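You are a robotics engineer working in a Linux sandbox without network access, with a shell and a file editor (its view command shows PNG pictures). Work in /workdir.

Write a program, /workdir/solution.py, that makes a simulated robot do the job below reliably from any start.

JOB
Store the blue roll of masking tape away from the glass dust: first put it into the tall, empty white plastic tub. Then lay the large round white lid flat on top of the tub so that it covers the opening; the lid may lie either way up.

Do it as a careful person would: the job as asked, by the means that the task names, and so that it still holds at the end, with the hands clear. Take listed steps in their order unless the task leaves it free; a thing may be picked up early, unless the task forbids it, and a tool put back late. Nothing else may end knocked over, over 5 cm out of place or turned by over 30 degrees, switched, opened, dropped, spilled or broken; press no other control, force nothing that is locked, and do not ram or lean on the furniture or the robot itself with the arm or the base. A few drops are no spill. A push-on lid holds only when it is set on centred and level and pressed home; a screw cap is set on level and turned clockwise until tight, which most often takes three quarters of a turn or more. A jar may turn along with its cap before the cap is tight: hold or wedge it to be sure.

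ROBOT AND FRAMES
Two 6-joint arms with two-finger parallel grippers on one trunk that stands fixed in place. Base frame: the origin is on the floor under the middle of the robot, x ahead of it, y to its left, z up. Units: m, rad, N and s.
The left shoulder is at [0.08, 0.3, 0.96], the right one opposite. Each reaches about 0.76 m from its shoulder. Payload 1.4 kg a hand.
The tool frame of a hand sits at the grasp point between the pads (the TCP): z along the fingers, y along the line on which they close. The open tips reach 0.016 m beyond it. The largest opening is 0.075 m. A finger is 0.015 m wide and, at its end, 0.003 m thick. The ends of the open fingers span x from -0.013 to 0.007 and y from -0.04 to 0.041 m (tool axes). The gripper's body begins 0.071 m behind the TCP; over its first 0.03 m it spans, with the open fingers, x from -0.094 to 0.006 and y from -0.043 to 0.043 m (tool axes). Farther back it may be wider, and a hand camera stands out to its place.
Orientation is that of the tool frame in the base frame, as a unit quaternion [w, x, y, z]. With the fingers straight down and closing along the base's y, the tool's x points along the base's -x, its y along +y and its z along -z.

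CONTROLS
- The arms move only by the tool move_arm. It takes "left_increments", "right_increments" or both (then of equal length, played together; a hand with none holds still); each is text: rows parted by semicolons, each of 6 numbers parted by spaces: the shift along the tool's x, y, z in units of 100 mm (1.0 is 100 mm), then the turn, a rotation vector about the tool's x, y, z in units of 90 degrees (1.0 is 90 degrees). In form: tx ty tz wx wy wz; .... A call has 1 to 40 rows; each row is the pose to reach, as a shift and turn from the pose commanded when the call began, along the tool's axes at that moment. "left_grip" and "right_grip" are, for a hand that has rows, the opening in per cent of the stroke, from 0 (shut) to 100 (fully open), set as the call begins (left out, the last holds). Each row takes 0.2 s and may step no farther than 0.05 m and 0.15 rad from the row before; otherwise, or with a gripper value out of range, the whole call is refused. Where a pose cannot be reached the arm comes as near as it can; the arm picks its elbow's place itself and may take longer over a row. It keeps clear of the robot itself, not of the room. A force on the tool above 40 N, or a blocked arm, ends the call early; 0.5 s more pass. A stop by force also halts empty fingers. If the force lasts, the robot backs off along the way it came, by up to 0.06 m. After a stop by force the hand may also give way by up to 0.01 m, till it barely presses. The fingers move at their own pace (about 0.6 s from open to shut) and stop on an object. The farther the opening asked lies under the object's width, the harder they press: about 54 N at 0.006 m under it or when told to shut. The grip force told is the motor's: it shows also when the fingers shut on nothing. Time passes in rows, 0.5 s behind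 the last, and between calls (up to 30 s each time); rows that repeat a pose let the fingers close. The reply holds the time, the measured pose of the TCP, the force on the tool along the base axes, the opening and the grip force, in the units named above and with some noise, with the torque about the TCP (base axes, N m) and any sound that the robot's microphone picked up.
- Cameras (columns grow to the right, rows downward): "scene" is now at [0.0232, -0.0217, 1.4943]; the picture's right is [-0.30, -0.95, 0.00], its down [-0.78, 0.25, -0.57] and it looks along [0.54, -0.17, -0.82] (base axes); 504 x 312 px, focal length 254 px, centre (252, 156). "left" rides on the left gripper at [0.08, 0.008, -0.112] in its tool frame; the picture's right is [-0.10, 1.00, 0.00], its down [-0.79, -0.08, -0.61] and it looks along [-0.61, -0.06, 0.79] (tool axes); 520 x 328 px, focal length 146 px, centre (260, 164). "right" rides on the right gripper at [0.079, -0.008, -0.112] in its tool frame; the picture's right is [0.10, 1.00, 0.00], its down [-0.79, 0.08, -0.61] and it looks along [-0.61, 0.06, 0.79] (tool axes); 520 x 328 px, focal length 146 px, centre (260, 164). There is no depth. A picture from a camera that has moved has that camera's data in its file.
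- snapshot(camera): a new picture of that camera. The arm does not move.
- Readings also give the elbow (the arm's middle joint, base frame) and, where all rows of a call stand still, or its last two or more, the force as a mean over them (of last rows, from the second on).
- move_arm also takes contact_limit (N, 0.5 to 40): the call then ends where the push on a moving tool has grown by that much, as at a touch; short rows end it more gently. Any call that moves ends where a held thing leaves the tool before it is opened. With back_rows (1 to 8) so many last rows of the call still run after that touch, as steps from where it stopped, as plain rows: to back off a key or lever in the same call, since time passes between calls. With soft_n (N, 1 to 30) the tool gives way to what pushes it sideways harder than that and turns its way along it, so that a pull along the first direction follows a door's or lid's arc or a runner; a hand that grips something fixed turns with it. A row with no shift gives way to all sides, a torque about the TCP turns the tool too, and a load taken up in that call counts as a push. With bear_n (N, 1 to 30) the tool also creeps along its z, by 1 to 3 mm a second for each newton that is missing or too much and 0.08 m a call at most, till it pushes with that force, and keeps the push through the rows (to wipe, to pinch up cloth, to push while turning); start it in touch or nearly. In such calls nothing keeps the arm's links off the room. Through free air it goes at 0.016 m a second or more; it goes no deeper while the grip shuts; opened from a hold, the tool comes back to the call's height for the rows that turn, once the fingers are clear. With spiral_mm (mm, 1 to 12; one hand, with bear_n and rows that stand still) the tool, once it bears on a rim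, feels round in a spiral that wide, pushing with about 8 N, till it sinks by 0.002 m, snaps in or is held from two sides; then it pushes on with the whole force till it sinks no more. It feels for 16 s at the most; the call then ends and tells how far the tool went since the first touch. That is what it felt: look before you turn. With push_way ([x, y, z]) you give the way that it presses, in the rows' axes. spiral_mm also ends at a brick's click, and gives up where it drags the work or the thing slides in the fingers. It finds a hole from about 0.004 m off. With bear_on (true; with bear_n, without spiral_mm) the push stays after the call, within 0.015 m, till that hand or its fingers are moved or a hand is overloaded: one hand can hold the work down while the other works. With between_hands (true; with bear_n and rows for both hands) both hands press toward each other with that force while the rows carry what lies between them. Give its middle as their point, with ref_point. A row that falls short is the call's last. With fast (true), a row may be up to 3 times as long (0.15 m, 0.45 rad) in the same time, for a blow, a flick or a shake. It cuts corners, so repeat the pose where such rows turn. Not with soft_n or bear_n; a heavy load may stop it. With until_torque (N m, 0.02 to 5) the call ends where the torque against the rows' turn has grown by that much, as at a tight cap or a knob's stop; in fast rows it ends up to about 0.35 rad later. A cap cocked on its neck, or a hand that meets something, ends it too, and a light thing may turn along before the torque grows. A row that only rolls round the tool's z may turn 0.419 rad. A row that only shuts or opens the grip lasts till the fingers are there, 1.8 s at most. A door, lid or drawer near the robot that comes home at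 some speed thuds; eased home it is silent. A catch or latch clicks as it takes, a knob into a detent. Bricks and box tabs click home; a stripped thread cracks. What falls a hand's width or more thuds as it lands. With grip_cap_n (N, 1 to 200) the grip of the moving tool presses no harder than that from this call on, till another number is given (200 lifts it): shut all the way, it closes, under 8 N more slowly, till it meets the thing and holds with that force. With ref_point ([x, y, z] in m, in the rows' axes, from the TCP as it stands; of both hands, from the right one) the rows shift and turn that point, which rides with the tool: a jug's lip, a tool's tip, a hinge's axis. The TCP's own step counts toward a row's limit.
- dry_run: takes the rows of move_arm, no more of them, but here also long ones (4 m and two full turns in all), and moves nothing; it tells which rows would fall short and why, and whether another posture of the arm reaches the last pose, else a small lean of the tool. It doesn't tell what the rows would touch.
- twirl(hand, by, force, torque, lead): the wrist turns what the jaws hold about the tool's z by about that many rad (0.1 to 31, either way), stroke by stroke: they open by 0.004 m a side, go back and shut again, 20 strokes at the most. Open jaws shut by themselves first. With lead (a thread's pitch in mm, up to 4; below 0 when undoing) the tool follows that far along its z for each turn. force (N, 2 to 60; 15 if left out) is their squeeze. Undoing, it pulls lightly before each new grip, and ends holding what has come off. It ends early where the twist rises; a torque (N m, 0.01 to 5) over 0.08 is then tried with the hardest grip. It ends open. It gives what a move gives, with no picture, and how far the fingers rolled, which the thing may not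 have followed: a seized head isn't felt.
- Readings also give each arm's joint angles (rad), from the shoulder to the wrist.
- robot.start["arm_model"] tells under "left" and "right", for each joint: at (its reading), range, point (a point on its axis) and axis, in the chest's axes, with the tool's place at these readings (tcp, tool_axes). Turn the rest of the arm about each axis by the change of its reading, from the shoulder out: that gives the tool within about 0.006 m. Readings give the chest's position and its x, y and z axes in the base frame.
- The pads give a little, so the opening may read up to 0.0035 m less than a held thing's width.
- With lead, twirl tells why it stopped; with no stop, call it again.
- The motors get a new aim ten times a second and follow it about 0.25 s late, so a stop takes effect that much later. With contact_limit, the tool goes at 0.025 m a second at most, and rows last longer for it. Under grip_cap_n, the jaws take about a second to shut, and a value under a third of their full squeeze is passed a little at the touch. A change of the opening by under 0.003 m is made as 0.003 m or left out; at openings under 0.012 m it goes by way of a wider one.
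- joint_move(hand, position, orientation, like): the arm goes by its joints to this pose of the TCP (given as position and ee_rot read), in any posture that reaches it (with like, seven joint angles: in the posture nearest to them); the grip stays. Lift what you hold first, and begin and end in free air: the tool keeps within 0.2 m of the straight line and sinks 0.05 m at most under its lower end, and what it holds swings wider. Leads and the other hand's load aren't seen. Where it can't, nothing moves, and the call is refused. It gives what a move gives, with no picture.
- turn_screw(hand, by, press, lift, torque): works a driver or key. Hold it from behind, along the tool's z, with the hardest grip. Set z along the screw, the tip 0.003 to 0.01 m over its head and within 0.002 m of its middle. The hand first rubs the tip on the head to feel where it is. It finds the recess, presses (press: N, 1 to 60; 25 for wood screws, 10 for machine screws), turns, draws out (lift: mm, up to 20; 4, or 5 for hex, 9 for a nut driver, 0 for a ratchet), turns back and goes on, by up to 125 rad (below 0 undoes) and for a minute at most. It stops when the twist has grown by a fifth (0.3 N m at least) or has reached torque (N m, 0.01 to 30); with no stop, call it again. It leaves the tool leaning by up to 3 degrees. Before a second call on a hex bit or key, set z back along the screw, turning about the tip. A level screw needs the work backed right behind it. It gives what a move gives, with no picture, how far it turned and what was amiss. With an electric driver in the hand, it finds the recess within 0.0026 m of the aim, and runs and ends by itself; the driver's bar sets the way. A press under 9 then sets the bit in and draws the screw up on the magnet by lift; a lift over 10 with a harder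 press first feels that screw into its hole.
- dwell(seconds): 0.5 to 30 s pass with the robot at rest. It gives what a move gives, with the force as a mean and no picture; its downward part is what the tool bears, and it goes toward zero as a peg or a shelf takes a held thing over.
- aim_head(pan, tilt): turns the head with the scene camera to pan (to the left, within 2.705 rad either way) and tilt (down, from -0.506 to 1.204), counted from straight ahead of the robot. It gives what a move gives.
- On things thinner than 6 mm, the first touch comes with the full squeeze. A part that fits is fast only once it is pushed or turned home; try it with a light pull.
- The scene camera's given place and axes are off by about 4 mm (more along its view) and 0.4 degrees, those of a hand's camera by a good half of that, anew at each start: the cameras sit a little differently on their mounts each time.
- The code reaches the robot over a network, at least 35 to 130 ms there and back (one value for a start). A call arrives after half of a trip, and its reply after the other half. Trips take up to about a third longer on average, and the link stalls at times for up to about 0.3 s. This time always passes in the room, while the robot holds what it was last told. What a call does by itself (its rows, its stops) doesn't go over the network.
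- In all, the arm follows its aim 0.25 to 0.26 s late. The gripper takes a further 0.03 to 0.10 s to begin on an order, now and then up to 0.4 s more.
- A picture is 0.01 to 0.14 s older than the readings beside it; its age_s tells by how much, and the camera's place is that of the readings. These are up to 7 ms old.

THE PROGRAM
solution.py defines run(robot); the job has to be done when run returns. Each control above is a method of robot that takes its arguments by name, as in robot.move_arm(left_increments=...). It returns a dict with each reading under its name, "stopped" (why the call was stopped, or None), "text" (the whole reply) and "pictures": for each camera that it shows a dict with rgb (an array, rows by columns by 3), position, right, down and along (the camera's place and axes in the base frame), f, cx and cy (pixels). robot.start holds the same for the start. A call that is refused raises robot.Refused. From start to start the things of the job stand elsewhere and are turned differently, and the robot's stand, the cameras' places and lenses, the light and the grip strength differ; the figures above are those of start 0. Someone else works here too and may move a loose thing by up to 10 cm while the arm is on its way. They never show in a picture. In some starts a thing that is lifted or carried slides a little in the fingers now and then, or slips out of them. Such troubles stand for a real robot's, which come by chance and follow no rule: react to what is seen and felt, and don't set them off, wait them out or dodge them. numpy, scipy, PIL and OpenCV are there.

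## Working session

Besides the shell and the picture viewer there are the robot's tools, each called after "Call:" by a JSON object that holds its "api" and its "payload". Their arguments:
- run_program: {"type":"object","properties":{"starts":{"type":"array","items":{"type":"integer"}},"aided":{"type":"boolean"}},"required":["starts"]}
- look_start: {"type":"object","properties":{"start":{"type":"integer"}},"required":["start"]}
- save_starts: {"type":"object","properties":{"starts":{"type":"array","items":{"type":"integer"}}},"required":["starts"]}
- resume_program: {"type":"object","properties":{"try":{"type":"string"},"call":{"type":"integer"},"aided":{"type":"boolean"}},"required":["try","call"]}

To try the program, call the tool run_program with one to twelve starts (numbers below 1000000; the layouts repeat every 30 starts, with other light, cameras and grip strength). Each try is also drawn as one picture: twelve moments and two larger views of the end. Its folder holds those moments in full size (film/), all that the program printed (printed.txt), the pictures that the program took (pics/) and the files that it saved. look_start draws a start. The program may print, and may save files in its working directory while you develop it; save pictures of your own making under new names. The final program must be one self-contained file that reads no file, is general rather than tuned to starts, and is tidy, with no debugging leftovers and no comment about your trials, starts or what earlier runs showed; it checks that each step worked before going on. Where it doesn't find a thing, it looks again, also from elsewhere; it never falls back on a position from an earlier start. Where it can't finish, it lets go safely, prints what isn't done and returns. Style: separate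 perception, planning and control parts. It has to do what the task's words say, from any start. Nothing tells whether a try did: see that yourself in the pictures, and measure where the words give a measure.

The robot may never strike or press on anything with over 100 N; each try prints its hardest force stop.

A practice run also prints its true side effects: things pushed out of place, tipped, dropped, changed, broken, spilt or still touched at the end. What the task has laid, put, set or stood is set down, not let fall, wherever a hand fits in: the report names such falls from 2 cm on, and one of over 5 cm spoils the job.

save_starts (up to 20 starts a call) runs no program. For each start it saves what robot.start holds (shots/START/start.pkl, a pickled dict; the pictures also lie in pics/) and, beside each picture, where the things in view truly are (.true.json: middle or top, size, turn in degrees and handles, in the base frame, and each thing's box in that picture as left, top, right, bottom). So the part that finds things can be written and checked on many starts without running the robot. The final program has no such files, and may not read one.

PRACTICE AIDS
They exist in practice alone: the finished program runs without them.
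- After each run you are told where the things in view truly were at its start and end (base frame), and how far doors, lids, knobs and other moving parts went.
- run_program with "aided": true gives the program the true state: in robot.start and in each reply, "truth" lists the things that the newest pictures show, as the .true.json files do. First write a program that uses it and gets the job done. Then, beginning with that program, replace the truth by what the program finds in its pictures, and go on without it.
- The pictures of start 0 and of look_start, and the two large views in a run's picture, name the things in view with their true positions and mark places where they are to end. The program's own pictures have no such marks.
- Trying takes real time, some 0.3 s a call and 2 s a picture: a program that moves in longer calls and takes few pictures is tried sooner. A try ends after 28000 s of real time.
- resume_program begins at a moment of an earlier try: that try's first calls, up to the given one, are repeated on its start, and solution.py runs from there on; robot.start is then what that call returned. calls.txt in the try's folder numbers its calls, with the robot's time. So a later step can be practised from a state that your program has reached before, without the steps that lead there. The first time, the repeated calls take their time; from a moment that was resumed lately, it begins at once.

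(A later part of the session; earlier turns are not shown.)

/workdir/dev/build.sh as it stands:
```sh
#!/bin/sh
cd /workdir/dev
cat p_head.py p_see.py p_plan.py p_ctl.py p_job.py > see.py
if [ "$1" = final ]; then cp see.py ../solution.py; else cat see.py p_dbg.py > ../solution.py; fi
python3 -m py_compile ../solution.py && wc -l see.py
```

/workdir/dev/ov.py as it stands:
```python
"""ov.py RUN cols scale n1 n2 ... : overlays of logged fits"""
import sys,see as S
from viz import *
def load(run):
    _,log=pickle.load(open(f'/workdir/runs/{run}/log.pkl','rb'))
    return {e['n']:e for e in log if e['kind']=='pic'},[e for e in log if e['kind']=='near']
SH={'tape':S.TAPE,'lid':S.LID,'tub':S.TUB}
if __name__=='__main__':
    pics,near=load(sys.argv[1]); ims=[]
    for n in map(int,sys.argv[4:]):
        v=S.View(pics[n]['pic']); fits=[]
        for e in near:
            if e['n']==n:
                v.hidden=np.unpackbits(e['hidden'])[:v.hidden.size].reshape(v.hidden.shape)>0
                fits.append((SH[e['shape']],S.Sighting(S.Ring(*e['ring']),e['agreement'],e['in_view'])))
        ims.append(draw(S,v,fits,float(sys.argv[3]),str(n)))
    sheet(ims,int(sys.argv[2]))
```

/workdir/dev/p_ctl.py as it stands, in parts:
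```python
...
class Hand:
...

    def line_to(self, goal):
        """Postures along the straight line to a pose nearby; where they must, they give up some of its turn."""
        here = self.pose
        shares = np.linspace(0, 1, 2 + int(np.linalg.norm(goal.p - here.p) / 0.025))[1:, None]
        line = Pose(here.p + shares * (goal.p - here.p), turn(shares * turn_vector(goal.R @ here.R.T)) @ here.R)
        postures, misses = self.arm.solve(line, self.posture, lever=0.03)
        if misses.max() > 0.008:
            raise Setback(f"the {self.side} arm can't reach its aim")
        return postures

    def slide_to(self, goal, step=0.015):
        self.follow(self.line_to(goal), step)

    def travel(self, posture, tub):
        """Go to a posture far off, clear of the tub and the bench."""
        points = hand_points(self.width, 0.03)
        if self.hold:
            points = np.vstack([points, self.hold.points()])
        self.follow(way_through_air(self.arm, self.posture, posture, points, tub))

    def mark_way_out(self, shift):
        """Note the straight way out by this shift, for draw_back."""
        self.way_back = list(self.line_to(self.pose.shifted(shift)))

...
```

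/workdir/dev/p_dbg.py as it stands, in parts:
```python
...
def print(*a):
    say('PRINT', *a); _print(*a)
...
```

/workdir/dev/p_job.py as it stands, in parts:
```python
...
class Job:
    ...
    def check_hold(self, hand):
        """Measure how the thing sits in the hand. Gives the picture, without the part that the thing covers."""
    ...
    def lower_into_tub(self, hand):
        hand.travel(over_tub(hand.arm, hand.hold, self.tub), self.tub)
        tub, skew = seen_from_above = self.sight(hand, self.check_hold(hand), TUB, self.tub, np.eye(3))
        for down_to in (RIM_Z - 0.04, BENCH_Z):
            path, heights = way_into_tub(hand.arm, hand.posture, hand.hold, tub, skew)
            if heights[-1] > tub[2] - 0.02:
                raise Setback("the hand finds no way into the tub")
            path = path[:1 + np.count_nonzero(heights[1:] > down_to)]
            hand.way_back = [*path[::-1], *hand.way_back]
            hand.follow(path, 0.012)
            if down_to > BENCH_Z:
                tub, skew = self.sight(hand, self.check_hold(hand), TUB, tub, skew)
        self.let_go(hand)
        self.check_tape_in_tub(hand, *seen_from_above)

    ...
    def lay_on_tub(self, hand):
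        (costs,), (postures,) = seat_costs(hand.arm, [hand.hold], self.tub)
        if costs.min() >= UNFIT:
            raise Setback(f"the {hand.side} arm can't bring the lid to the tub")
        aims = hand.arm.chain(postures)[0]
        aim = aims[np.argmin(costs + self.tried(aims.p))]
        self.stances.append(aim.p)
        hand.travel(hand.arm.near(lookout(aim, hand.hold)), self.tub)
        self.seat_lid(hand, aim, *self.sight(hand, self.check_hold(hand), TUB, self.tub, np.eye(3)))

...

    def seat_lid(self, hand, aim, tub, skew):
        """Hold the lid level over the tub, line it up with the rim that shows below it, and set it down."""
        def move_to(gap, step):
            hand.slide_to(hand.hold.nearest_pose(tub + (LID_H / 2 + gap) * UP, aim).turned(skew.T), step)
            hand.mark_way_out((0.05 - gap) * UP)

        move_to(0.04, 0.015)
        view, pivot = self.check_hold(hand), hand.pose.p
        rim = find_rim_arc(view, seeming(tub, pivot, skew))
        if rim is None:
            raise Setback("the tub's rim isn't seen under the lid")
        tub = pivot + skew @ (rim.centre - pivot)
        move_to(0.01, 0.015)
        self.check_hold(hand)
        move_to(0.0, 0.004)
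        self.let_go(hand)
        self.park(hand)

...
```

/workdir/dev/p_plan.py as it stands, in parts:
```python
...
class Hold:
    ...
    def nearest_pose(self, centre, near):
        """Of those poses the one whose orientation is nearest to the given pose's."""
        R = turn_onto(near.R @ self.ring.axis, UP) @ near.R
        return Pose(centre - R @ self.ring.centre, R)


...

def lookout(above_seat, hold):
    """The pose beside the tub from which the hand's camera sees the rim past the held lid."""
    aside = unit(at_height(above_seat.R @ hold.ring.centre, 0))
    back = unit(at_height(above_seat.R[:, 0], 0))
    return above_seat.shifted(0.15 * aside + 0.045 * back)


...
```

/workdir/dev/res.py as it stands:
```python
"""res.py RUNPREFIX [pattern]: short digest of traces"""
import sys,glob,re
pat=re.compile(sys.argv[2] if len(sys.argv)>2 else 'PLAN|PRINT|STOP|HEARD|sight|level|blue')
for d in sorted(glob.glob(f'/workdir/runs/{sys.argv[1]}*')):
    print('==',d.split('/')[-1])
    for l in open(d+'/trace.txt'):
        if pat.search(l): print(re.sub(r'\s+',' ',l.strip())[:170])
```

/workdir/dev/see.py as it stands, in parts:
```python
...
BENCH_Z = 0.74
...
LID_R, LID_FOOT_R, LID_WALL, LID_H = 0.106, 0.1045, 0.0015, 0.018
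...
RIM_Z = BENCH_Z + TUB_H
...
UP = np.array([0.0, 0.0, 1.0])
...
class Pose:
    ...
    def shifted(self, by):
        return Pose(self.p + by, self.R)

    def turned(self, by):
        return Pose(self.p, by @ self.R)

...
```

Call:
{"api": "run_program", "payload": {"starts": [21,1,9,16,17,18,20,22], "aided": true}}

```text
start 21: the program ran to its end; ended at 203 s after 102 calls; force stops 0; side effects: none; picture: runs/012_start21/film.png
truly, at the start (base frame, m): masking tape middle [0.222, 0.477, 0.752], turned 121.0 degrees; kiln wash tub middle [0.593, 0.046, 0.865], turned 90.0 degrees; kiln wash tub lid middle [0.351, 0.273, 0.749], turned 58.0 degrees; coral base on its handle middle [0.129, 0.753, 0.767], turned -45.0 degrees; spark lighter middle [0.352, 0.504, 0.75], turned -45.0 degrees; marker pen middle [0.057, 0.58, 0.749], turned -45.0 degrees; lighter button middle [0.331, 0.525, 0.761], slid to -0.0 (shut 0.0, open 0.006); tungsten pick middle [0.392, 0.59, 0.747], turned -45.0 degrees; glass mashing tweezers middle [0.371, 0.548, 0.748], turned -45.0 degrees; graphite reamer middle [0.415, 0.61, 0.749], turned -45.0 degrees; tweezer arm middle [0.395, 0.541, 0.748], turned to -0.0 degrees (shut 0.0, open 5.0); blue wave on its handle middle [0.323, 0.766, 0.77], turned 46.0 degrees; graphite paddle middle [0.476, 0.62, 0.75], turned -45.0 degrees; green turtle on its handle middle [0.293, 0.851, 0.748], turned 45.0 degrees; clear glass tube middle [0.191, 0.94, 0.766], turned 45.0 degrees; thin clear rod middle [0.17, 0.961, 0.761], turned 45.0 degrees
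truly, at the end (base frame, m): kiln wash tub middle [0.597, 0.043, 0.865], turned 90.0 degrees; kiln wash tub lid middle [0.595, 0.044, 0.999], turned -8.0 degrees; coral base on its handle middle [0.129, 0.753, 0.767], turned -45.0 degrees; lighter button middle [0.331, 0.525, 0.761], slid to -0.0 (shut 0.0, open 0.006); spark lighter middle [0.352, 0.504, 0.75], turned -45.0 degrees; glass mashing tweezers middle [0.371, 0.548, 0.748], turned -45.0 degrees; tungsten pick middle [0.392, 0.59, 0.747], turned -45.0 degrees; tweezer arm middle [0.395, 0.541, 0.748], turned to -0.0 degrees (shut 0.0, open 5.0); graphite reamer middle [0.415, 0.61, 0.749], turned -45.0 degrees
truly, parts that move: lighter button slides from 0 (shut) to 6 (open) mm: -0 at the start, -0 to -0 on the way, -0 at the end; tweezer arm turns from 0 (shut) to 5 (open) degrees: -0 at the start, -0 to -0 on the way, -0 at the end; ultraviolet lamp slider slides from 0 (shut) to 8 (open) mm: -0 at the start, -0 to -0 on the way, -0 at the end; kiln door turns from 0 (shut) to 92 (open) degrees: 0 at the start, 0 to 0 on the way, 0 at the end; kiln rod flap turns from 0 (shut) to 120 (open) degrees: -0 at the start, -0 to -0 on the way, -0 at the end
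Setback: the tape isn't seen in the tub.
Setback: the left arm can't reach its aim.
Done: the tape is in the tub and the lid covers it.

start 1: the program ran to its end; ended at 173 s after 87 calls; force stops 0; side effects: none; picture: runs/012_start1/film.png
truly, at the start (base frame, m): masking tape middle [0.595, 0.135, 0.752], turned -1.0 degrees; kiln wash tub middle [0.536, -0.317, 0.865], turned -170.0 degrees; kiln wash tub lid middle [0.525, -0.074, 0.749], turned 85.0 degrees; marker pen middle [0.55, 0.32, 0.749], turned -90.0 degrees; coral base on its handle middle [0.724, 0.391, 0.767], turned -90.0 degrees; spark lighter middle [0.705, 0.058, 0.75], turned -90.0 degrees; lighter button middle [0.705, 0.087, 0.761], slid to -0.0 (shut 0.0, open 0.006); ultraviolet hand lamp middle [0.705, -0.177, 0.754], turned -90.0 degrees; glass mashing tweezers middle [0.75, 0.075, 0.748], turned -90.0 degrees; hood fan switch middle [0.665, 0.64, 0.777], turned to 0.0 degrees (shut 0.0, open 90.0)
truly, at the end (base frame, m): masking tape middle [0.526, -0.326, 0.756], turned 149.0 degrees; kiln wash tub middle [0.537, -0.318, 0.865], turned -170.0 degrees; kiln wash tub lid middle [0.539, -0.317, 0.999], turned 79.0 degrees
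truly, parts that move: lighter button slides from 0 (shut) to 6 (open) mm: -0 at the start, -0 to -0 on the way, -0 at the end; hood fan switch turns from 0 (shut) to 90 (open) degrees: 0 at the start, 0 to 0 on the way, 0 at the end; tweezer arm turns from 0 (shut) to 5 (open) degrees: -0 at the start, -0 to -0 on the way, -0 at the end; ultraviolet lamp slider slides from 0 (shut) to 8 (open) mm: -0 at the start, -0 to -0 on the way, -0 at the end
Setback: the tape has moved.
Setback: the tub's rim isn't seen under the lid.
Done: the tape is in the tub and the lid covers it.

start 9: the program ran to its end; ended at 153 s after 78 calls; force stops 0; side effects: none; picture: runs/012_start9/film.png
truly, at the start (base frame, m): masking tape middle [0.455, 0.24, 0.752], turned -72.0 degrees; kiln wash tub middle [0.522, -0.356, 0.865], turned 80.0 degrees; kiln wash tub lid middle [0.492, -0.023, 0.749], turned 88.0 degrees; marker pen middle [0.5, 0.42, 0.749], turned -90.0 degrees; spark lighter middle [0.655, 0.158, 0.75], turned -90.0 degrees; lighter button middle [0.655, 0.187, 0.761], slid to -0.0 (shut 0.0, open 0.006); coral base on its handle middle [0.674, 0.491, 0.767], turned -90.0 degrees; glass mashing tweezers middle [0.7, 0.175, 0.748], turned -90.0 degrees; tweezer arm middle [0.712, 0.153, 0.748], turned to -0.0 degrees (shut 0.0, open 5.0); tungsten pick middle [0.745, 0.19, 0.747], turned -90.0 degrees; graphite reamer middle [0.775, 0.188, 0.749], turned -90.0 degrees; scrap glass tin middle [0.7, -0.385, 0.77], turned -90.0 degrees; ultraviolet hand lamp middle [0.655, -0.077, 0.754], turned -90.0 degrees; quench jar middle [0.725, -0.28, 0.79], turned -90.0 degrees; lid middle [0.735, -0.195, 0.81], turned -90.0 degrees
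truly, at the end (base frame, m): masking tape middle [0.5, -0.367, 0.756], turned -143.0 degrees; kiln wash tub middle [0.522, -0.356, 0.865], turned 80.0 degrees; kiln wash tub lid middle [0.523, -0.357, 0.999], turned 48.0 degrees
truly, parts that move: lighter button slides from 0 (shut) to 6 (open) mm: -0 at the start, -0 to -0 on the way, -0 at the end; tweezer arm turns from 0 (shut) to 5 (open) degrees: -0 at the start, -0 to -0 on the way, -0 at the end; kiln door turns from 0 (shut) to 92 (open) degrees: 0 at the start, 0 to 0 on the way, 0 at the end; kiln rod flap turns from 0 (shut) to 120 (open) degrees: -0 at the start, -0 to -0 on the way, -0 at the end; top drawer slides from 0 (shut) to 290 (open) mm: 0 at the start, 0 to 0 on the way, 0 at the end; ultraviolet lamp slider slides from 0 (shut) to 8 (open) mm: -0 at the start, -0 to -0 on the way, -0 at the end
Setback: the tape isn't where it was.
Done: the tape is in the tub and the lid covers it.

start 16: the program ran to its end; ended at 137 s after 68 calls; force stops 0; side effects: none; picture: runs/012_start16/film.png
truly, at the start (base frame, m): masking tape middle [0.511, 0.176, 0.752], turned 93.0 degrees; kiln wash tub middle [0.531, -0.453, 0.865], turned 50.0 degrees; kiln wash tub lid middle [0.562, -0.037, 0.749], turned -88.0 degrees; marker pen middle [0.55, 0.32, 0.749], turned -90.0 degrees; ultraviolet hand lamp middle [0.705, -0.177, 0.754], turned -90.0 degrees; coral base on its handle middle [0.724, 0.391, 0.767], turned -90.0 degrees; spark lighter middle [0.705, 0.058, 0.75], turned -90.0 degrees; lid middle [0.785, -0.295, 0.81], turned -90.0 degrees; lighter button middle [0.705, 0.087, 0.761], slid to -0.0 (shut 0.0, open 0.006); quench jar middle [0.775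, -0.38, 0.79], turned -90.0 degrees; coral frit jar middle [0.785, -0.295, 0.776], turned -90.0 degrees; lid middle [0.8, -0.23, 0.81], turned -90.0 degrees; scrap glass tin middle [0.75, -0.485, 0.77], turned -90.0 degrees; cobalt frit jar middle [0.8, -0.23, 0.776], turned -90.0 degrees; glass mashing tweezers middle [0.75, 0.075, 0.748], turned -90.0 degrees; hood fan switch middle [0.665, 0.64, 0.777], turned to 0.0 degrees (shut 0.0, open 90.0)
truly, at the end (base frame, m): masking tape middle [0.543, -0.464, 0.8], turned -91.0 degrees; kiln wash tub middle [0.531, -0.453, 0.865], turned 50.0 degrees; kiln wash tub lid middle [0.531, -0.454, 0.999], turned -141.0 degrees
truly, parts that move: lighter button slides from 0 (shut) to 6 (open) mm: -0 at the start, -0 to -0 on the way, -0 at the end; hood fan switch turns from 0 (shut) to 90 (open) degrees: 0 at the start, 0 to 0 on the way, 0 at the end; tweezer arm turns from 0 (shut) to 5 (open) degrees: -0 at the start, -0 to -0 on the way, -0 at the end; ultraviolet lamp slider slides from 0 (shut) to 8 (open) mm: -0 at the start, -0 to -0 on the way, -0 at the end; kiln door turns from 0 (shut) to 92 (open) degrees: 0 at the start, 0 to 0 on the way, 0 at the end; kiln rod flap turns from 0 (shut) to 120 (open) degrees: -0 at the start, -0 to -0 on the way, -0 at the end; top drawer slides from 0 (shut) to 290 (open) mm: 0 at the start, 0 to 0 on the way, 0 at the end
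Done: the tape is in the tub and the lid covers it.

start 17: the program ran to its end; ended at 135 s after 69 calls; force stops 0; side effects: none; picture: runs/012_start17/film.png
truly, at the start (base frame, m): masking tape middle [0.472, 0.343, 0.752], turned -82.0 degrees; kiln wash tub middle [0.526, -0.272, 0.865], turned 86.0 degrees; kiln wash tub lid middle [0.532, 0.106, 0.749], turned -120.0 degrees; marker pen middle [0.55, 0.52, 0.749], turned -90.0 degrees; lighter button middle [0.705, 0.287, 0.761], slid to -0.0 (shut 0.0, open 0.006); spark lighter middle [0.705, 0.258, 0.75], turned -90.0 degrees; glass mashing tweezers middle [0.75, 0.275, 0.748], turned -90.0 degrees; tweezer arm middle [0.762, 0.253, 0.748], turned to -0.0 degrees (shut 0.0, open 5.0); coral base on its handle middle [0.724, 0.591, 0.767], turned -90.0 degrees; tungsten pick middle [0.795, 0.29, 0.747], turned -90.0 degrees; sponge middle [0.504, -0.473, 0.549]; ultraviolet hand lamp middle [0.705, 0.023, 0.754], turned -90.0 degrees; graphite reamer middle [0.825, 0.288, 0.749], turned -90.0 degrees
truly, at the end (base frame, m): masking tape middle [0.518, -0.282, 0.756], turned -81.0 degrees; kiln wash tub middle [0.527, -0.273, 0.865], turned 86.0 degrees; kiln wash tub lid middle [0.526, -0.273, 0.999], turned -146.0 degrees
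truly, parts that move: lighter button slides from 0 (shut) to 6 (open) mm: -0 at the start, -0 to -0 on the way, -0 at the end; tweezer arm turns from 0 (shut) to 5 (open) degrees: -0 at the start, -0 to -0 on the way, -0 at the end; ultraviolet lamp slider slides from 0 (shut) to 8 (open) mm: -0 at the start, -0 to -0 on the way, -0 at the end; kiln door turns from 0 (shut) to 92 (open) degrees: 0 at the start, 0 to 0 on the way, 0 at the end; kiln rod flap turns from 0 (shut) to 120 (open) degrees: -0 at the start, -0 to -0 on the way, -0 at the end; top drawer slides from 0 (shut) to 290 (open) mm: 0 at the start, 0 to 0 on the way, 0 at the end
Done: the tape is in the tub and the lid covers it.

start 18: the program ran to its end; ended at 131 s after 68 calls; force stops 0; side effects: none; picture: runs/012_start18/film.png
truly, at the start (base frame, m): masking tape middle [0.424, 0.173, 0.752], turned -70.0 degrees; kiln wash tub middle [0.511, -0.384, 0.865], turned 172.0 degrees; kiln wash tub lid middle [0.476, -0.088, 0.749], turned -122.0 degrees; marker pen middle [0.5, 0.37, 0.749], turned -90.0 degrees; coral base on its handle middle [0.674, 0.441, 0.767], turned -90.0 degrees; spark lighter middle [0.655, 0.108, 0.75], turned -90.0 degrees; lighter button middle [0.655, 0.137, 0.761], slid to -0.0 (shut 0.0, open 0.006); glass mashing tweezers middle [0.7, 0.125, 0.748], turned -90.0 degrees; tungsten pick middle [0.745, 0.14, 0.747], turned -90.0 degrees; tweezer arm middle [0.712, 0.103, 0.748], turned to -0.0 degrees (shut 0.0, open 5.0); ultraviolet hand lamp middle [0.655, -0.127, 0.754], turned -90.0 degrees; graphite reamer middle [0.775, 0.138, 0.749], turned -90.0 degrees; quench jar middle [0.725, -0.33, 0.79], turned -90.0 degrees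; scrap glass tin middle [0.7, -0.435, 0.77], turned -90.0 degrees; lid middle [0.735, -0.245, 0.81], turned -90.0 degrees; coral frit jar middle [0.735, -0.245, 0.776], turned -90.0 degrees
truly, at the end (base frame, m): masking tape middle [0.532, -0.39, 0.756], turned -67.0 degrees; kiln wash tub middle [0.512, -0.385, 0.865], turned 172.0 degrees; kiln wash tub lid middle [0.51, -0.383, 0.999], turned -106.0 degrees
truly, parts that move: lighter button slides from 0 (shut) to 6 (open) mm: -0 at the start, -0 to -0 on the way, -0 at the end; tweezer arm turns from 0 (shut) to 5 (open) degrees: -0 at the start, -0 to -0 on the way, -0 at the end; kiln door turns from 0 (shut) to 92 (open) degrees: 0 at the start, 0 to 0 on the way, 0 at the end; kiln rod flap turns from 0 (shut) to 120 (open) degrees: -0 at the start, -0 to -0 on the way, -0 at the end
Done: the tape is in the tub and the lid covers it.

start 20: the program ran to its end; ended at 135 s after 68 calls; force stops 0; side effects: none; picture: runs/012_start20/film.png
truly, at the start (base frame, m): masking tape middle [0.553, 0.19, 0.752], turned -1.0 degrees; kiln wash tub middle [0.565, -0.359, 0.865], turned -78.0 degrees; kiln wash tub lid middle [0.521, -0.089, 0.749], turned -3.0 degrees; marker pen middle [0.55, 0.37, 0.749], turned -90.0 degrees; coral base on its handle middle [0.724, 0.441, 0.767], turned -90.0 degrees; spark lighter middle [0.705, 0.108, 0.75], turned -90.0 degrees; lighter button middle [0.705, 0.137, 0.761], slid to -0.0 (shut 0.0, open 0.006); glass mashing tweezers middle [0.75, 0.125, 0.748], turned -90.0 degrees; tweezer arm middle [0.762, 0.103, 0.748], turned to -0.0 degrees (shut 0.0, open 5.0); tungsten pick middle [0.795, 0.14, 0.747], turned -90.0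 degrees
truly, at the end (base frame, m): masking tape middle [0.592, -0.345, 0.8], turned -89.0 degrees; kiln wash tub middle [0.565, -0.358, 0.865], turned -78.0 degrees; kiln wash tub lid middle [0.565, -0.357, 0.999], turned 7.0 degrees
truly, parts that move: lighter button slides from 0 (shut) to 6 (open) mm: -0 at the start, -0 to -0 on the way, -0 at the end; tweezer arm turns from 0 (shut) to 5 (open) degrees: -0 at the start, -0 to -0 on the way, -0 at the end; ultraviolet lamp slider slides from 0 (shut) to 8 (open) mm: -0 at the start, -0 to -0 on the way, -0 at the end; kiln door turns from 0 (shut) to 92 (open) degrees: 0 at the start, 0 to 0 on the way, 0 at the end; kiln rod flap turns from 0 (shut) to 120 (open) degrees: -0 at the start, -0 to -0 on the way, -0 at the end
Done: the tape is in the tub and the lid covers it.

start 22: the program ran to its end; ended at 133 s after 68 calls; force stops 0; side effects: none; picture: runs/012_start22/film.png
truly, at the start (base frame, m): masking tape middle [0.555, 0.135, 0.752], turned 160.0 degrees; kiln wash tub middle [0.443, -0.474, 0.865], turned -1.0 degrees; kiln wash tub lid middle [0.501, -0.108, 0.749], turned 11.0 degrees; marker pen middle [0.5, 0.32, 0.749], turned -90.0 degrees; coral base on its handle middle [0.674, 0.391, 0.767], turned -90.0 degrees; ultraviolet hand lamp middle [0.655, -0.177, 0.754], turned -90.0 degrees; lid middle [0.735, -0.295, 0.81], turned -90.0 degrees; spark lighter middle [0.655, 0.058, 0.75], turned -90.0 degrees; quench jar middle [0.725, -0.38, 0.79], turned -90.0 degrees; coral frit jar middle [0.735, -0.295, 0.776], turned -90.0 degrees; lighter button middle [0.655, 0.087, 0.761], slid to -0.0 (shut 0.0, open 0.006); lid middle [0.75, -0.23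, 0.81], turned -90.0 degrees; scrap glass tin middle [0.7, -0.485, 0.77], turned -90.0 degrees; cobalt frit jar middle [0.75, -0.23, 0.776], turned -90.0 degrees; glass mashing tweezers middle [0.7, 0.075, 0.748], turned -90.0 degrees; hood fan switch middle [0.615, 0.64, 0.777], turned to 0.0 degrees (shut 0.0, open 90.0)
truly, at the end (base frame, m): masking tape middle [0.44, -0.516, 0.756], turned 80.0 degrees; kiln wash tub middle [0.463, -0.521, 0.865], turned -1.0 degrees; kiln wash tub lid middle [0.462, -0.521, 0.999], turned -43.0 degrees
truly, parts that move: lighter button slides from 0 (shut) to 6 (open) mm: -0 at the start, -0 to -0 on the way, -0 at the end; hood fan switch turns from 0 (shut) to 90 (open) degrees: 0 at the start, 0 to 0 on the way, 0 at the end; tweezer arm turns from 0 (shut) to 5 (open) degrees: -0 at the start, -0 to -0 on the way, -0 at the end; ultraviolet lamp slider slides from 0 (shut) to 8 (open) mm: -0 at the start, -0 to -0 on the way, -0 at the end; kiln door turns from 0 (shut) to 92 (open) degrees: 0 at the start, 0 to 0 on the way, 0 at the end; kiln rod flap turns from 0 (shut) to 120 (open) degrees: -0 at the start, -0 to -0 on the way, -0 at the end; top drawer slides from 0 (shut) to 290 (open) mm: 0 at the start, 0 to 0 on the way, 0 at the end
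Done: the tape is in the tub and the lid covers it.
```

```bash
cd /workdir; sed 's/  */ /g' runs/012_start22/trace.txt | head -12 | cut -c1-150; echo; python3 dev/res.py 012_ ' arc |OFFSET \[|level tub.*xx' ; sed 's/  */ /g' runs/012_start21/trace.txt | awk '$1>38 && $1<165' | grep -vE 'level|body' | cut -c1-170
```

```text
 1.4 grip left 40 w 0.0296 F [-0.1, 0.2, 0.0]
 4.3 move left to [ 367.9 303.2 1055.9] err [-1.4 0.5 0.9] [-0.2 -0.1 -0.1 0.3 -0.3 -0.3] w 0.0296 F [-0.3, -0.9, -1.6]
 7.8 move left to [ 150.7 532.9 1070. ] err [ 0.5 -0.6 0.7] [ 0.1 -0.3 0.1 -0.1 -0.1 0.2] w 0.0296 F [2.1, 1.8, 2.2]
 9.1 grip right 40 w 0.0296 F [-0.6, 0.4, 0.1]
 12.1 move right to [ 365.8 -300. 1054.7] err [ 0.4 -0. 1.5] [-0. -0.2 -0.1 -0.1 -0.1 -0.1] w 0.0296 F [0.3, 0.1, -2.9]
 15.5 move right to [ 150.7 -533.1 1070. ] err [-1.1 1.1 -0.1] [ 0.2 -0.2 0.2 0.1 0.7 0.6] w 0.0296 F [1.1, -2.7, 2.4]
 16.8 pic 1 level tub 0.99 [ 469.2 -526.7 990. ] err [ 6.2 -4.7 0. ]
 16.8 body [ 1.9 -2.3 0. ]
 16.8 pic 1 level tape 0.7525 [562.5 129. 752.5] err [ 7.5 -6. 0.5]
 16.8 PLAN tape left [ 4.2 -47. 9. ] slant 25 at [570.6 175.2 762.5] carrier right [ 0. -1. 0.] cost 0.0 5.2
 20.1 grip left 60 w 0.0446 F [0.6, -0.2, 0.0]
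 26.5 move left to [570.6 175.2 872.5] err [ 0.2 -1.5 -0. ] [ 0.1 0.2 -0.3 0.1 0. 0.1] w 0.0446 F [-5.8, 1.9, -0.7]

== 012_start1
146.4 pic 21 arc None None
162.4 pic 24 arc [7.2 3.9 0.1] agr 0.94 view 0.08
172.8 OFFSET [ 3.2 -0.6 0. ] true [ 2. 1. 999.]
== 012_start16
127.8 pic 18 arc [ 5.2 -2.6 -0.2] agr 0.79 view 0.27
136.8 OFFSET [ 1.1 -1.6 0. ] true [ 0. -1. 999.]
== 012_start17
125.2 pic 18 arc [-0.7 -6.6 -0.3] agr 0.76 view 0.36
135.3 OFFSET [ 0.3 -1.8 0. ] true [ -1. 0. 999.]
== 012_start18
120.6 pic 18 arc [0.8 1.5 0. ] agr 0.89 view 0.16
130.8 OFFSET [-0.7 0.6 0. ] true [ -2. 2. 999.]
== 012_start20
125.5 pic 18 arc [ 3.4 -2.5 -0.4] agr 0.80 view 0.35
135.0 OFFSET [1.6 0.1 0. ] true [ 0. 1. 999.]
== 012_start21
131.5 pic 21 arc [ 5. -6.2 -0.3] agr 0.84 view 0.20
145.6 OFFSET [ 7.1 -3.9 0. ] true [ 6. -4. 999.]
169.9 OFFSET [ 7.2 -3.9 0. ] true [ 6. -4. 999.]
169.9 OFFSET [ 7.2 -3.9 0. ] true [ 6. -4. 999.]
189.5 pic 32 arc [-1.5 -2.4 0. ] agr 0.89 view 0.15
202.7 OFFSET [-0.6 1.4 0. ] true [ -2. 1. 999.]
== 012_start22
124.5 pic 18 arc [-5.2 8.6 0.3] agr 0.92 view 0.19
133.0 OFFSET [ 1.1 -1.8 0. ] true [ -1. 0. 999.]
== 012_start9
143.5 pic 21 arc [ 0.6 1.8 -0.1] agr 0.90 view 0.18
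153.3 OFFSET [ 2.4 -2. 0. ] true [ 1. -1. 999.]
 39.9 move left to [ 551. 9.9 1056.3] err [-5.3 -2.4 -1. ] [ 0.4 0.6 -1.4 1.8 -0.2 0.4] w 0.0167 F [-1.9, 0.1, -1.6]
 39.9 pic 6 near tape score 0.70 agr 0.78 view 0.65 d [-0.9 -0.7 0.2] dlean 0.7
 39.9 hold tape [ 0.3 48.3 8.2] [-35.1 -2.6 -93.6] truth [ 566. 41. 1051.]
 39.9 pic 6 near tub score 0.74 agr 0.87 view 0.53 d [11.6 4.8 -2. ] dlean 2.1
 39.9 sight tub [596. 53.3 989.3] skew [-0.6 -2. 0. ] err [ 3. 7.3 -0.7]
 43.5 move left to [560.7 25.2 989.6] err [ 1.2 -1.4 -5.6] [-0. 2.2 -3.2 1.6 -0.3 0.1] w 0.0167 F [8.8, -5.7, 1.3]
 43.5 pic 7 near tape score 0.57 agr 0.63 view 0.66 d [-1.4 -0.4 -1.5] dlean 1.6
 43.5 hold tape [ 2.1 47.5 8.8] [-37.8 -2.6 -92.6] truth [581. 58. 974.]
 43.5 pic 7 near tub score 0.75 agr 0.84 view 0.61 d [-0.4 -0.5 1.7] dlean 0.3
 43.5 sight tub [595.5 52.7 991.1] skew [-0.3 -2. 0. ] err [2.5 6.7 1.1]
 49.3 move left to [623.1 18.2 930.9] err [-0.9 -0.7 -7.6] [ 0.2 2.2 -3.3 2.1 0.3 -0.3] w 0.0167 F [2.9, -0.6, 0.4]
 50.5 grip left 43 w 0.0317 F [-2.4, 1.7, 0.1]
 57.1 move left to [ 543.8 8.7 1046.2] err [ 0.9 -1.8 0.3] [ 0.1 -1. 2.1 -1.8 0. -0.2] w 0.0317 F [0.0, -0.4, -1.6]
 57.1 pic 8 near tub score 0.82 agr 0.82 view 1.00 d [ 2. -5.3 -0.1] dlean 0.1
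 57.1 sight tub [598. 47.9 989.3] skew [-0.7 -2.1 0. ] err [ 1. 4.9 -0.7]
 57.1 blue 0.000
 57.1 PRINT Setback: the tape isn't seen in the tub.
 65.1 move left to [ 150.5 533.1 1070. ] err [-4.6 -0.4 3.5] [-1.6 -0.3 -0.6 0.7 -1.3 -1. ] w 0.0317 F [0.7, 0.6, -0.1]
 66.2 move right to [ 150.5 -532.9 1070. ] err [ 0.5 -2. -0.2] [-0.2 0.8 -0.6 0.3 -0.2 -0.2] w 0.0302 F [-0.3, 2.4, -2.1]
 75.7 move left to [ 298.7 226.2 1070. ] err [-3. -3.7 -1.9] [ 0.7 0.3 0.1 0.5 -0.4 0.4] w 0.0317 F [1.0, 1.5, -0.3]
 79.8 move left to [ 150.5 533.1 1070. ] err [-3.4 -2.3 0.5] [-0.7 -1. 0.6 -0. -0.4 -0.4] w 0.0317 F [0.2, -3.6, -3.0]
 84.2 move right to [ 298.7 -226. 1070. ] err [-1.2 -0.7 0.9] [-0.4 -0.7 0.4 -0.3 -0.6 -0.5] w 0.0302 F [1.6, -1.1, 2.5]
 88.3 move right to [ 150.5 -532.9 1070. ] err [-2.8 0.2 0.7] [-0.5 -0. -0.2 0.4 0.3 0.4] w 0.0302 F [0.6, 1.0, -2.4]
 96.3 move left to [ 564.4 69.6 1121. ] err [-0.9 -4.8 5.2] [ 0.5 0.5 -1.6 0.5 -0. 0.2] w 0.0317 F [-6.7, 4.2, -4.2]
 96.3 pic 14 near tub score 0.87 agr 0.90 view 0.83 d [11. 4. -2.9] dlean 2.5
 96.3 sight tub [602. 47.3 988.8] skew [-1.2 -2.2 0. ] err [ 5. 4.3 -1.2]
 96.3 blue 0.052
104.0 move left to [ 150.5 533.1 1070. ] err [ 1. -2.5 -2. ] [ 0.4 -0.4 0.7 -0.2 0. 0.5] w 0.0317 F [1.1, 1.5, 2.3]
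105.5 pic 15 top tub
105.5 OFFSET None true [-246. 230. 749.]
105.5 PLAN lid left [ 8.3 105.2 8.3] slant 45 at [383.4 179.5 760.8] carrier left [-0.7 0. -0.7] cost 1.4 2.5
107.8 grip left 37 w 0.0277 F [1.1, 0.4, 1.2]
112.4 move left to [383.4 179.5 870.8] err [-0.7 -1.3 -4.3] [ 0. 0.7 0. -0.2 -0.4 0.5] w 0.0277 F [-1.2, 1.3, 3.3]
112.4 pic 16 near lid score 0.86 agr 0.96 view 0.62 d [-1.9 0.4 -0.4] dlean 3.1
112.4 sight lid [351.2 276. 744.5] skew [-1.4 -2.8 0. ] err [ 0.2 3. -4.5]
114.7 move left to [387.2 177. 806.3] err [-2.3 2.4 -2.7] [-0. 0.3 0.4 -0.1 0.3 0. ] w 0.0277 F [-0.9, -0.6, 2.0]
114.7 pic 17 near lid score 0.85 agr 0.93 view 0.68 d [-3.3 1. 1.9] dlean 0.6
114.7 sight lid [347.4 277.4 747.2] skew [-1. -2.3 0. ] err [-3.6 4.4 -1.8]
116.2 move left to [383.4 178.5 784. ] err [-2.2 1.4 -2.4] [0. 0.3 0.2 0.1 0.2 0.4] w 0.0277 F [-0.1, -0.5, 2.4]
116.2 pic 18 near lid score 0.82 agr 0.89 view 0.69 d [ 0.1 -0.8 -0.2] dlean 0.0
116.2 sight lid [347.4 276.6 747. ] skew [-1. -2.3 0. ] err [-3.6 3.6 -2. ]
117.7 move left to [383.4 177.7 766.8] err [-3.1 2.1 -3.6] [0. 0.5 0.2 0.2 0.1 0. ] w 0.0277 F [-1.1, 1.2, 1.9]
118.7 move left to [383.4 177.7 758.8] err [-3.6 2.4 -2.9] [0. 0.3 0. 0.8 0.1 0.1] w 0.0277 F [-1.1, 1.5, 1.8]
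119.9 grip left 0 w 0.004 F [0.1, 0.4, 1.2]
122.3 move left to [383.4 178. 856.5] err [ 1.7 -0.8 0.3] [-0.1 0.5 -0.9 0.7 -0.2 0.1] w 0.004 F [-0.4, 0.8, -2.1]
122.3 pic 19 near lid score 0.77 agr 0.89 view 0.57 d [ 3.3 -0.5 4.2] dlean 1.2
122.3 hold lid [ 3.3 103.8 7.1] [-70.6 -2. -70.8] truth [353. 273. 852.]
127.9 move left to [ 588.3 109.8 1049.2] err [0.1 2. 2.3] [-0.2 1. -2.5 1.6 0.1 0.4] w 0.004 F [5.5, -1.7, 3.6]
127.9 pic 20 near lid score 0.77 agr 0.89 view 0.56 d [ 0.1 -0.9 1.5] dlean 0.2
127.9 hold lid [ 1.7 103.2 6.6] [-70.5 -2.3 -70.9] truth [ 666. 172. 1051.]
127.9 pic 20 near tub score 0.75 agr 0.82 view 0.69 d [ 7.9 6.1 -5.6] dlean 2.8
127.9 sight tub [596.7 51.2 985.5] skew [-0.8 -2.7 0. ] err [-0.3 8.2 -4.5]
131.5 move left to [ 515. -11.7 1042.8] err [-1.2 0.1 -3.8] [-0. 0.1 0.5 0. -0.3 -0.1] w 0.004 F [-1.3, 0.8, -0.2]
131.5 pic 21 near lid score 0.83 agr 0.96 view 0.56 d [ 0.2 1. -1.7] dlean 0.1
131.5 hold lid [ 3.3 104.1 7.5] [-70.6 -2.3 -70.8] truth [ 593. 46. 1028.]
131.5 pic 21 arc [ 5. -6.2 -0.3] agr 0.84 view 0.20
133.2 move left to [ 519.7 -18.9 1014.6] err [ 1.6 1.6 -0.7] [-0.3 0.2 -0.3 0.1 -0.3 0.1] w 0.004 F [4.3, -1.3, 1.2]
133.2 pic 22 near lid score 0.83 agr 0.96 view 0.56 d [-0.5 -0.8 0.7] dlean 0.1
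133.2 hold lid [ 2.6 103.2 7.2] [-70.5 -2.3 -70.9] truth [ 600. 41. 1004.]
134.9 move left to [ 520.3 -18.1 1003.8] err [ 2.6 -1.6 3. ] [ 0. -0.2 0.1 -0.9 0. -0.2] w 0.004 F [5.7, -4.4, 2.0]
136.5 grip left 21 w 0.016 F [1.5, -0.4, 0.3]
137.9 move left to [ 522.9 -19.6 1056.8] err [ 0.2 -2.7 7. ] [ 0.3 -0.1 -1. -0.1 0.1 -0.4] w 0.016 F [3.3, -0.9, 4.1]
145.6 move left to [ 150.5 533.1 1070. ] err [-1. -3.9 -0.7] [-0. -1. 0.9 -0. -0.2 0. ] w 0.016 F [2.4, 3.4, 4.4]
145.6 pic 23 top lid
145.6 OFFSET [ 7.1 -3.9 0. ] true [ 6. -4. 999.]
145.6 PLAN lid left [ 8.3 105.2 8.3] slant 45 at [ 501.6 -10.5 1010.8] carrier left [-0.7 0. -0.7] cost 1.4 1.4
147.1 grip left 37 w 0.0281 F [1.4, 2.5, 2.5]
154.4 move left to [ 498.2 -8.6 1096.8] err [-1.1 -2.7 -0.3] [ 0.3 -0.6 1.3 -1. 0. 0.1] w 0.0281 F [-1.2, 1.1, 0.4]
154.4 pic 24 near lid score 0.83 agr 0.92 view 0.63 d [10.9 2. -3.9] dlean 1.5
154.4 sight lid [606.1 43.4 997.4] skew [-0.4 -1.4 0. ] err [ 3.1 4.4 -1.6]
156.3 move left to [ 515. -9.3 1059.1] err [ 3.7 -1.9 3.2] [ 0.1 -0.1 -0.1 -1.1 0.3 0. ] w 0.0281 F [-3.4, 1.0, -0.3]
156.3 pic 25 near lid score 0.82 agr 0.91 view 0.65 d [1.2 2.4 0.7] dlean 0.2
156.3 sight lid [607.4 45.9 998.4] skew [-0.3 -1.6 0. ] err [ 4.4 6.9 -0.6]
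157.8 move left to [ 516.3 -6.7 1035.2] err [ -2.4 2. -16. ] [-0.2 0.2 2.6 -0.7 -0.3 -0. ] w 0.0281 F [-5.0, 3.4, -5.7]
157.8 pic 26 near lid score 0.82 agr 0.92 view 0.61 d [ 0.7 -0. 2.6] dlean 0.5
157.8 sight lid [ 608. 46. 1000.9] skew [ 0.1 -1.2 0. ] err [5. 7. 1.9]
157.8 PRINT Setback: the left arm can't reach its aim.
159.7 grip left 53 w 0.04 F [-4.4, 0.8, -2.4]
161.3 move left to [ 516.2 -6.7 1080.1] err [ 1.5 -1.5 -0.2] [-0.1 0.5 -0.6 -0.1 -0.4 0.3] w 0.04 F [-3.8, 2.0, -2.9]
```

View /workdir/runs/012_start22/film.png

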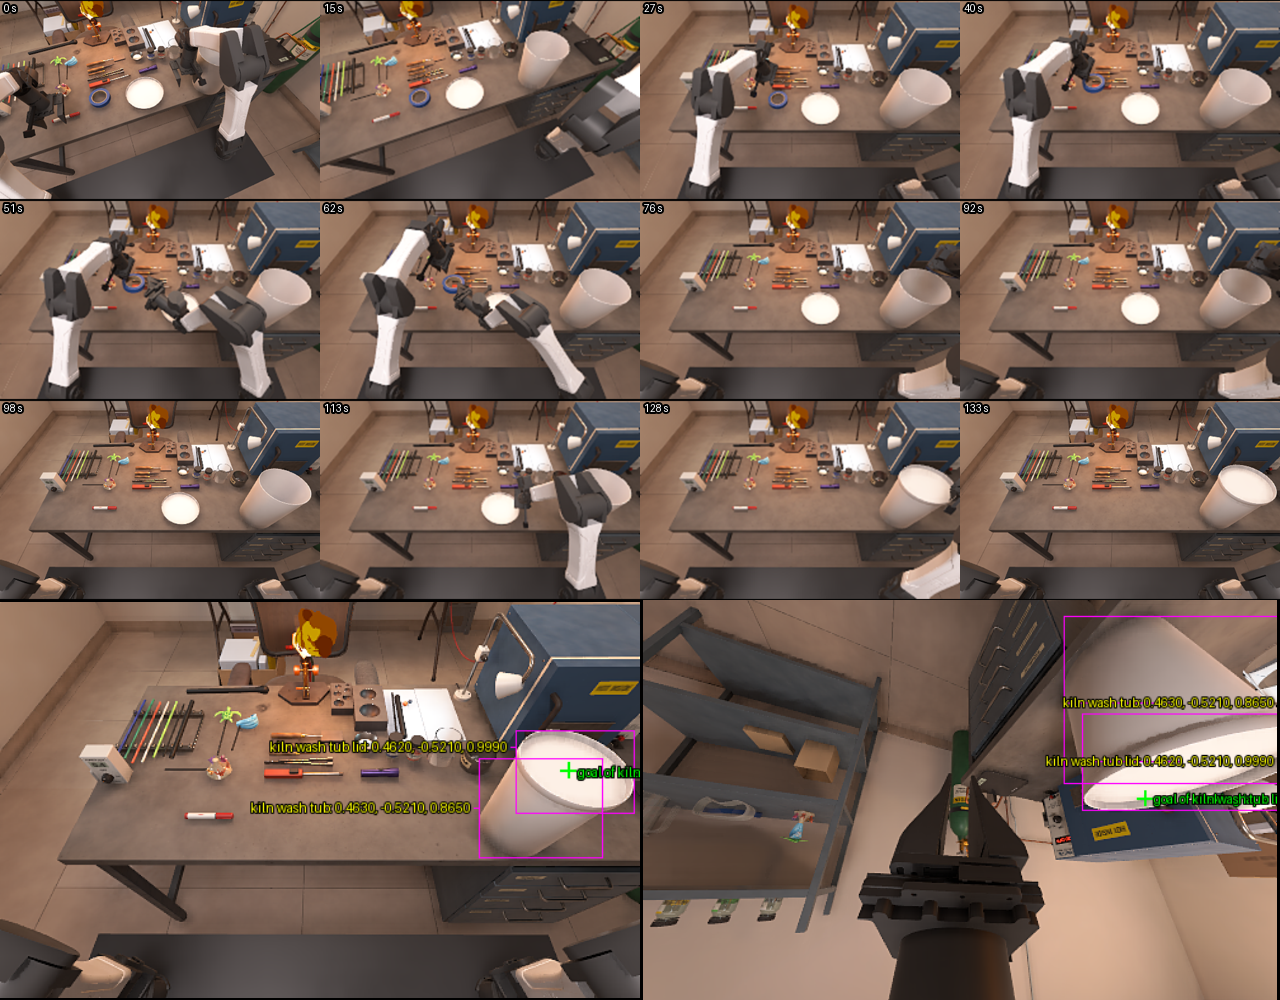

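```bash
cd /workdir/dev && python3 - <<'E'
from ov import *
np.set_printoptions(precision=2,suppress=True,linewidth=200)
pics,near=load('012_start21')
for n in (6,7,8,20,21,22,24,25,26): r=pics[n]['readings']; print(n,r['left_position'],r['left_joint angles'])
am,_=pickle.load(open('/workdir/runs/012_start21/log.pkl','rb')); print(np.array(am['arm_model']['left']['range']).T)
E
grep -n "" ../runs/012_start21/calls.txt | sed -n '72,80p' | cut -c1-330; python3 ov.py 012_start1 2 1.2 20 21 23 24;  sed 's/  */ /g' ../runs/012_start1/trace.txt | awk '$1>138 && $1<163' | grep -vE 'level|body' | cut -c1-150
```

```text
6 [0.5464, 0.0079, 1.0551] [0.555, 0.829, 0.0, 0.475, 1.086, 1.635, 0.075]
7 [0.5619, 0.0239, 0.9837] [0.49, 0.969, 0.0, 0.45, 1.11, 1.546, 0.077]
8 [0.545, 0.0071, 1.0471] [0.557, 0.812, 0.0, 0.538, 1.054, 1.635, 0.072]
20 [0.5882, 0.1117, 1.0516] [0.246, 0.852, 0.0, 0.456, 1.136, 1.133, -0.431]
21 [0.5142, -0.0115, 1.0386] [0.538, 0.733, 0.0, 0.702, 1.014, 1.3, -0.225]
22 [0.5212, -0.0176, 1.0141] [0.541, 0.721, 0.0, 0.833, 0.883, 1.306, -0.216]
24 [0.4974, -0.0109, 1.0973] [0.538, 0.714, 0.0, 0.522, 1.154, 1.218, -0.351]
25 [0.5187, -0.0112, 1.0622] [0.517, 0.801, 0.0, 0.499, 1.129, 1.206, -0.389]
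26 [0.5138, -0.0051, 1.0188] [0.506, 0.717, 0.0, 0.806, 0.969, 1.187, -0.394]
[[-2.58 -1.54  0.    0.03 -1.54  0.03 -2.06]
 [ 3.02  2.06  0.    3.05  1.54  3.11  2.06]]
72:72 154.5 s snapshot
73:73 156.3 s move_arm
74:74 156.4 s snapshot
75:75 157.8 s move_arm
76:76 157.9 s snapshot
77:77 159.7 s move_arm
78:78 161.3 s move_arm
79:79 168.8 s move_arm
80:80 169.9 s move_arm
142.6 move right to [ 522.3 -392.5 1069.3] err [-3.4 -2.5 7.1] [-0.7 -0.3 -1.1 0.9 -0.7 0.2] w 0.0019 F [2.8, -0.1, 2.7]
142.6 pic 20 near lid score 0.79 agr 0.95 view 0.50 d [ 0.3 0.3 -0.6] dlean 0.0
142.6 hold lid [ 14.9 -102.8 5. ] [-50.9 -0.7 -86.1] truth [ 554. -487. 1059.]
142.6 pic 20 near tub score 0.83 agr 0.92 view 0.65 d [-3. 4.5 0.8] dlean 2.4
142.6 sight tub [ 536.4 -321.1 991.9] skew [1.3 2. 0. ] err [-0.6 -3.1 1.9]
146.4 move right to [ 494. -226.7 1052. ] err [-5.7 0.1 0. ] [-0.3 -0.8 1. 0.4 -1. -0.1] w 0.0019 F [3.9, 0.7, 1.9]
146.4 pic 21 near lid score 0.78 agr 0.93 view 0.51 d [-0.7 -0.2 0.2] dlean 0.1
146.4 hold lid [ 15.4 -102.7 4.4] [-51. -0.8 -86. ] truth [ 525. -322. 1036.]
146.4 pic 21 arc None None
146.4 PRINT Setback: the tub's rim isn't seen under the lid.
147.7 move left to [ 150.7 533.1 1070. ] err [-0.1 -0.9 -0.3] [ 0.2 0.1 -0.1 0.3 0.3 0.1] w 0.0323 F [0.3, -1.1, -1.5]
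148.7 move right to [ 488.3 -226.6 1062. ] err [-1.7 0.5 0.8] [ 0.2 -0.7 0.9 -0.5 0.4 0.3] w 0.0019 F [-8.9, -1.0, -6.5]
153.7 move right to [ 150.7 -532.9 1070. ] err [-0.5 4.4 1.4] [ 0. -1.1 0.5 0.3 -0.3 0.1] w 0.0019 F [1.8, -2.5, 1.8]
158.5 move right to [ 522.3 -392.9 1069.8] err [-2.6 -0.6 -1.9] [-0.1 -1.2 2.6 -1.1 0.3 0.1] w 0.0019 F [-2.0, 1.4, -0.5]
158.5 pic 23 near lid score 0.78 agr 0.93 view 0.52 d [ 0.9 -1. -0.2] dlean 0.2
158.5 hold lid [ 15.3 -103.9 4.8] [-50.9 -0.5 -86.1] truth [ 555. -488. 1051.]
158.5 pic 23 near tub score 0.83 agr 0.93 view 0.63 d [-3.5 6.2 0.7] dlean 2.3
158.5 sight tub [ 536.3 -319.7 991.6] skew [1.3 2. 0. ] err [-0.7 -1.7 1.6]
162.4 move right to [ 493.8 -224.2 1052. ] err [-0. 2.5 -1.5] [ 0.4 0.3 -0.2 0.1 0.3 0.6] w 0.0019 F [4.8, 0.1, 2.3]
162.4 pic 24 near lid score 0.77 agr 0.92 view 0.51 d [-0.6 -0.1 -0.1] dlean 0.1
162.4 hold lid [ 15.9 -103.8 4.6] [-51. -0.6 -86. ] truth [ 530. -319. 1035.]
162.4 pic 24 arc [7.2 3.9 0.1] agr 0.94 view 0.08
```

View /workdir/pics/m.png

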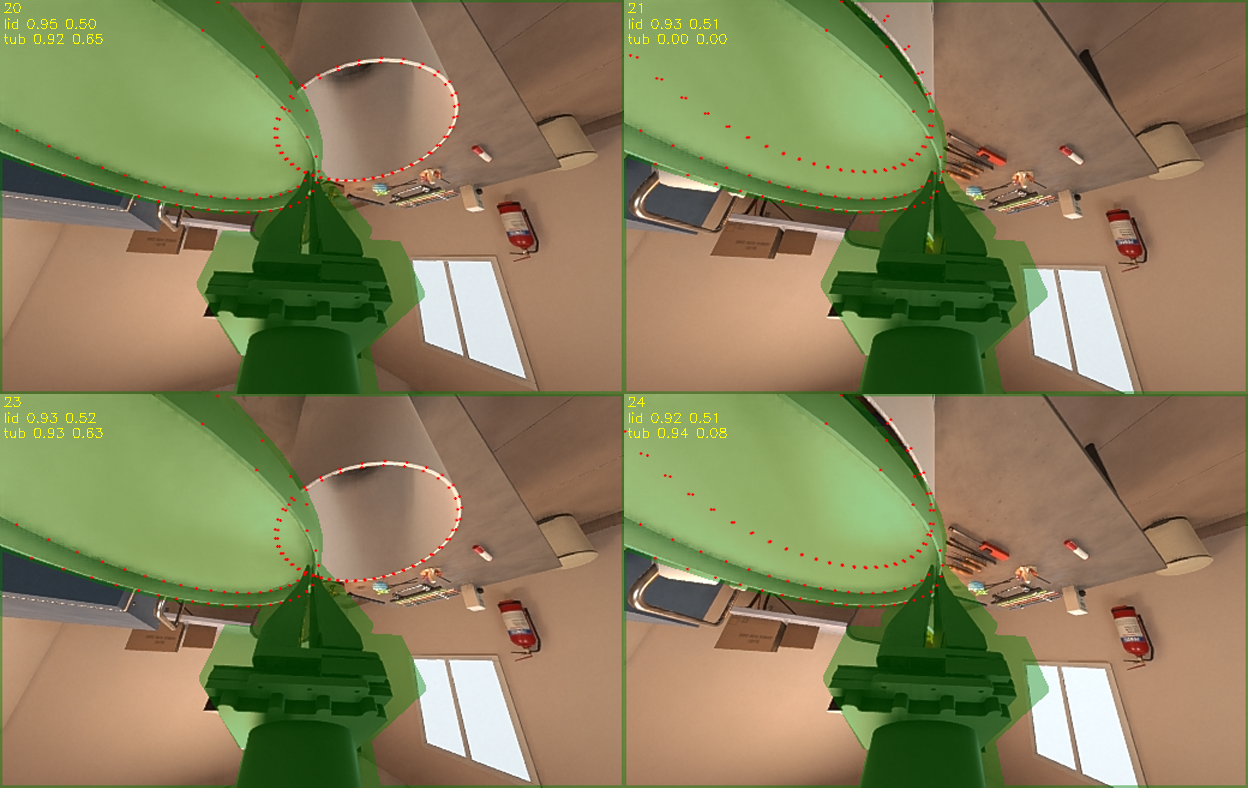

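```bash
cd /workdir/dev && python3 - <<'E'
s=open('p_job.py').read()
a=s.index('    def seat_lid'); b=s.index('        view, pivot = self.check_hold(hand), hand.pose.p')
s=s[:a]+'''    def seat_lid(self, hand, aim, tub, skew):
        """Hold the lid level over the tub, line it up with the rim that shows below it, and set it down."""
        def move_to(gap, aside=0.0, step=0.015):
            pose = hand.hold.nearest_pose(tub + (LID_H / 2 + gap) * UP, aim)
            hand.slide_to(lookout(pose, hand.hold, aside).turned(skew.T), step)
            hand.mark_way_out((0.05 - gap) * UP)

        move_to(0.04, aside=0.03)
'''+s[b:]
s=s.replace('move_to(0.01, 0.015)','move_to(0.012)').replace('move_to(0.0, 0.004)','move_to(0.0, step=0.004)')
s=s.replace('hand.travel(hand.arm.near(lookout(aim, hand.hold)), self.tub)','hand.travel(hand.arm.near(lookout(aim, hand.hold, 0.15)), self.tub)')
s=s.replace('for down_to in (RIM_Z - 0.04, BENCH_Z):','for down_to in (RIM_Z + 0.005, RIM_Z - 0.04, BENCH_Z):')
open('p_job.py','w').write(s)
s=open('p_plan.py').read()
s=s.replace('''def lookout(above_seat, hold):
    """The pose beside the tub from which the hand's camera sees the rim past the held lid."""''','''def lookout(above_seat, hold, distance):
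    """The pose so far beside the tub that the hand's camera sees the rim past the held lid."""''')
s=s.replace('above_seat.shifted(0.15 * aside + 0.045 * back)','above_seat.shifted(distance * (aside + 0.3 * back))')
open('p_plan.py','w').write(s)
s=open('p_ctl.py').read()
s=s.replace('def line_to(self, goal):','def line_to(self, goal, slack=0.008):').replace('misses.max() > 0.008','misses.max() > slack')
s=s.replace('list(self.line_to(self.pose.shifted(shift)))','list(self.line_to(self.pose.shifted(shift), slack=0.03))')
open('p_ctl.py','w').write(s)
E
./build.sh
```

```text
1263 see.py
```

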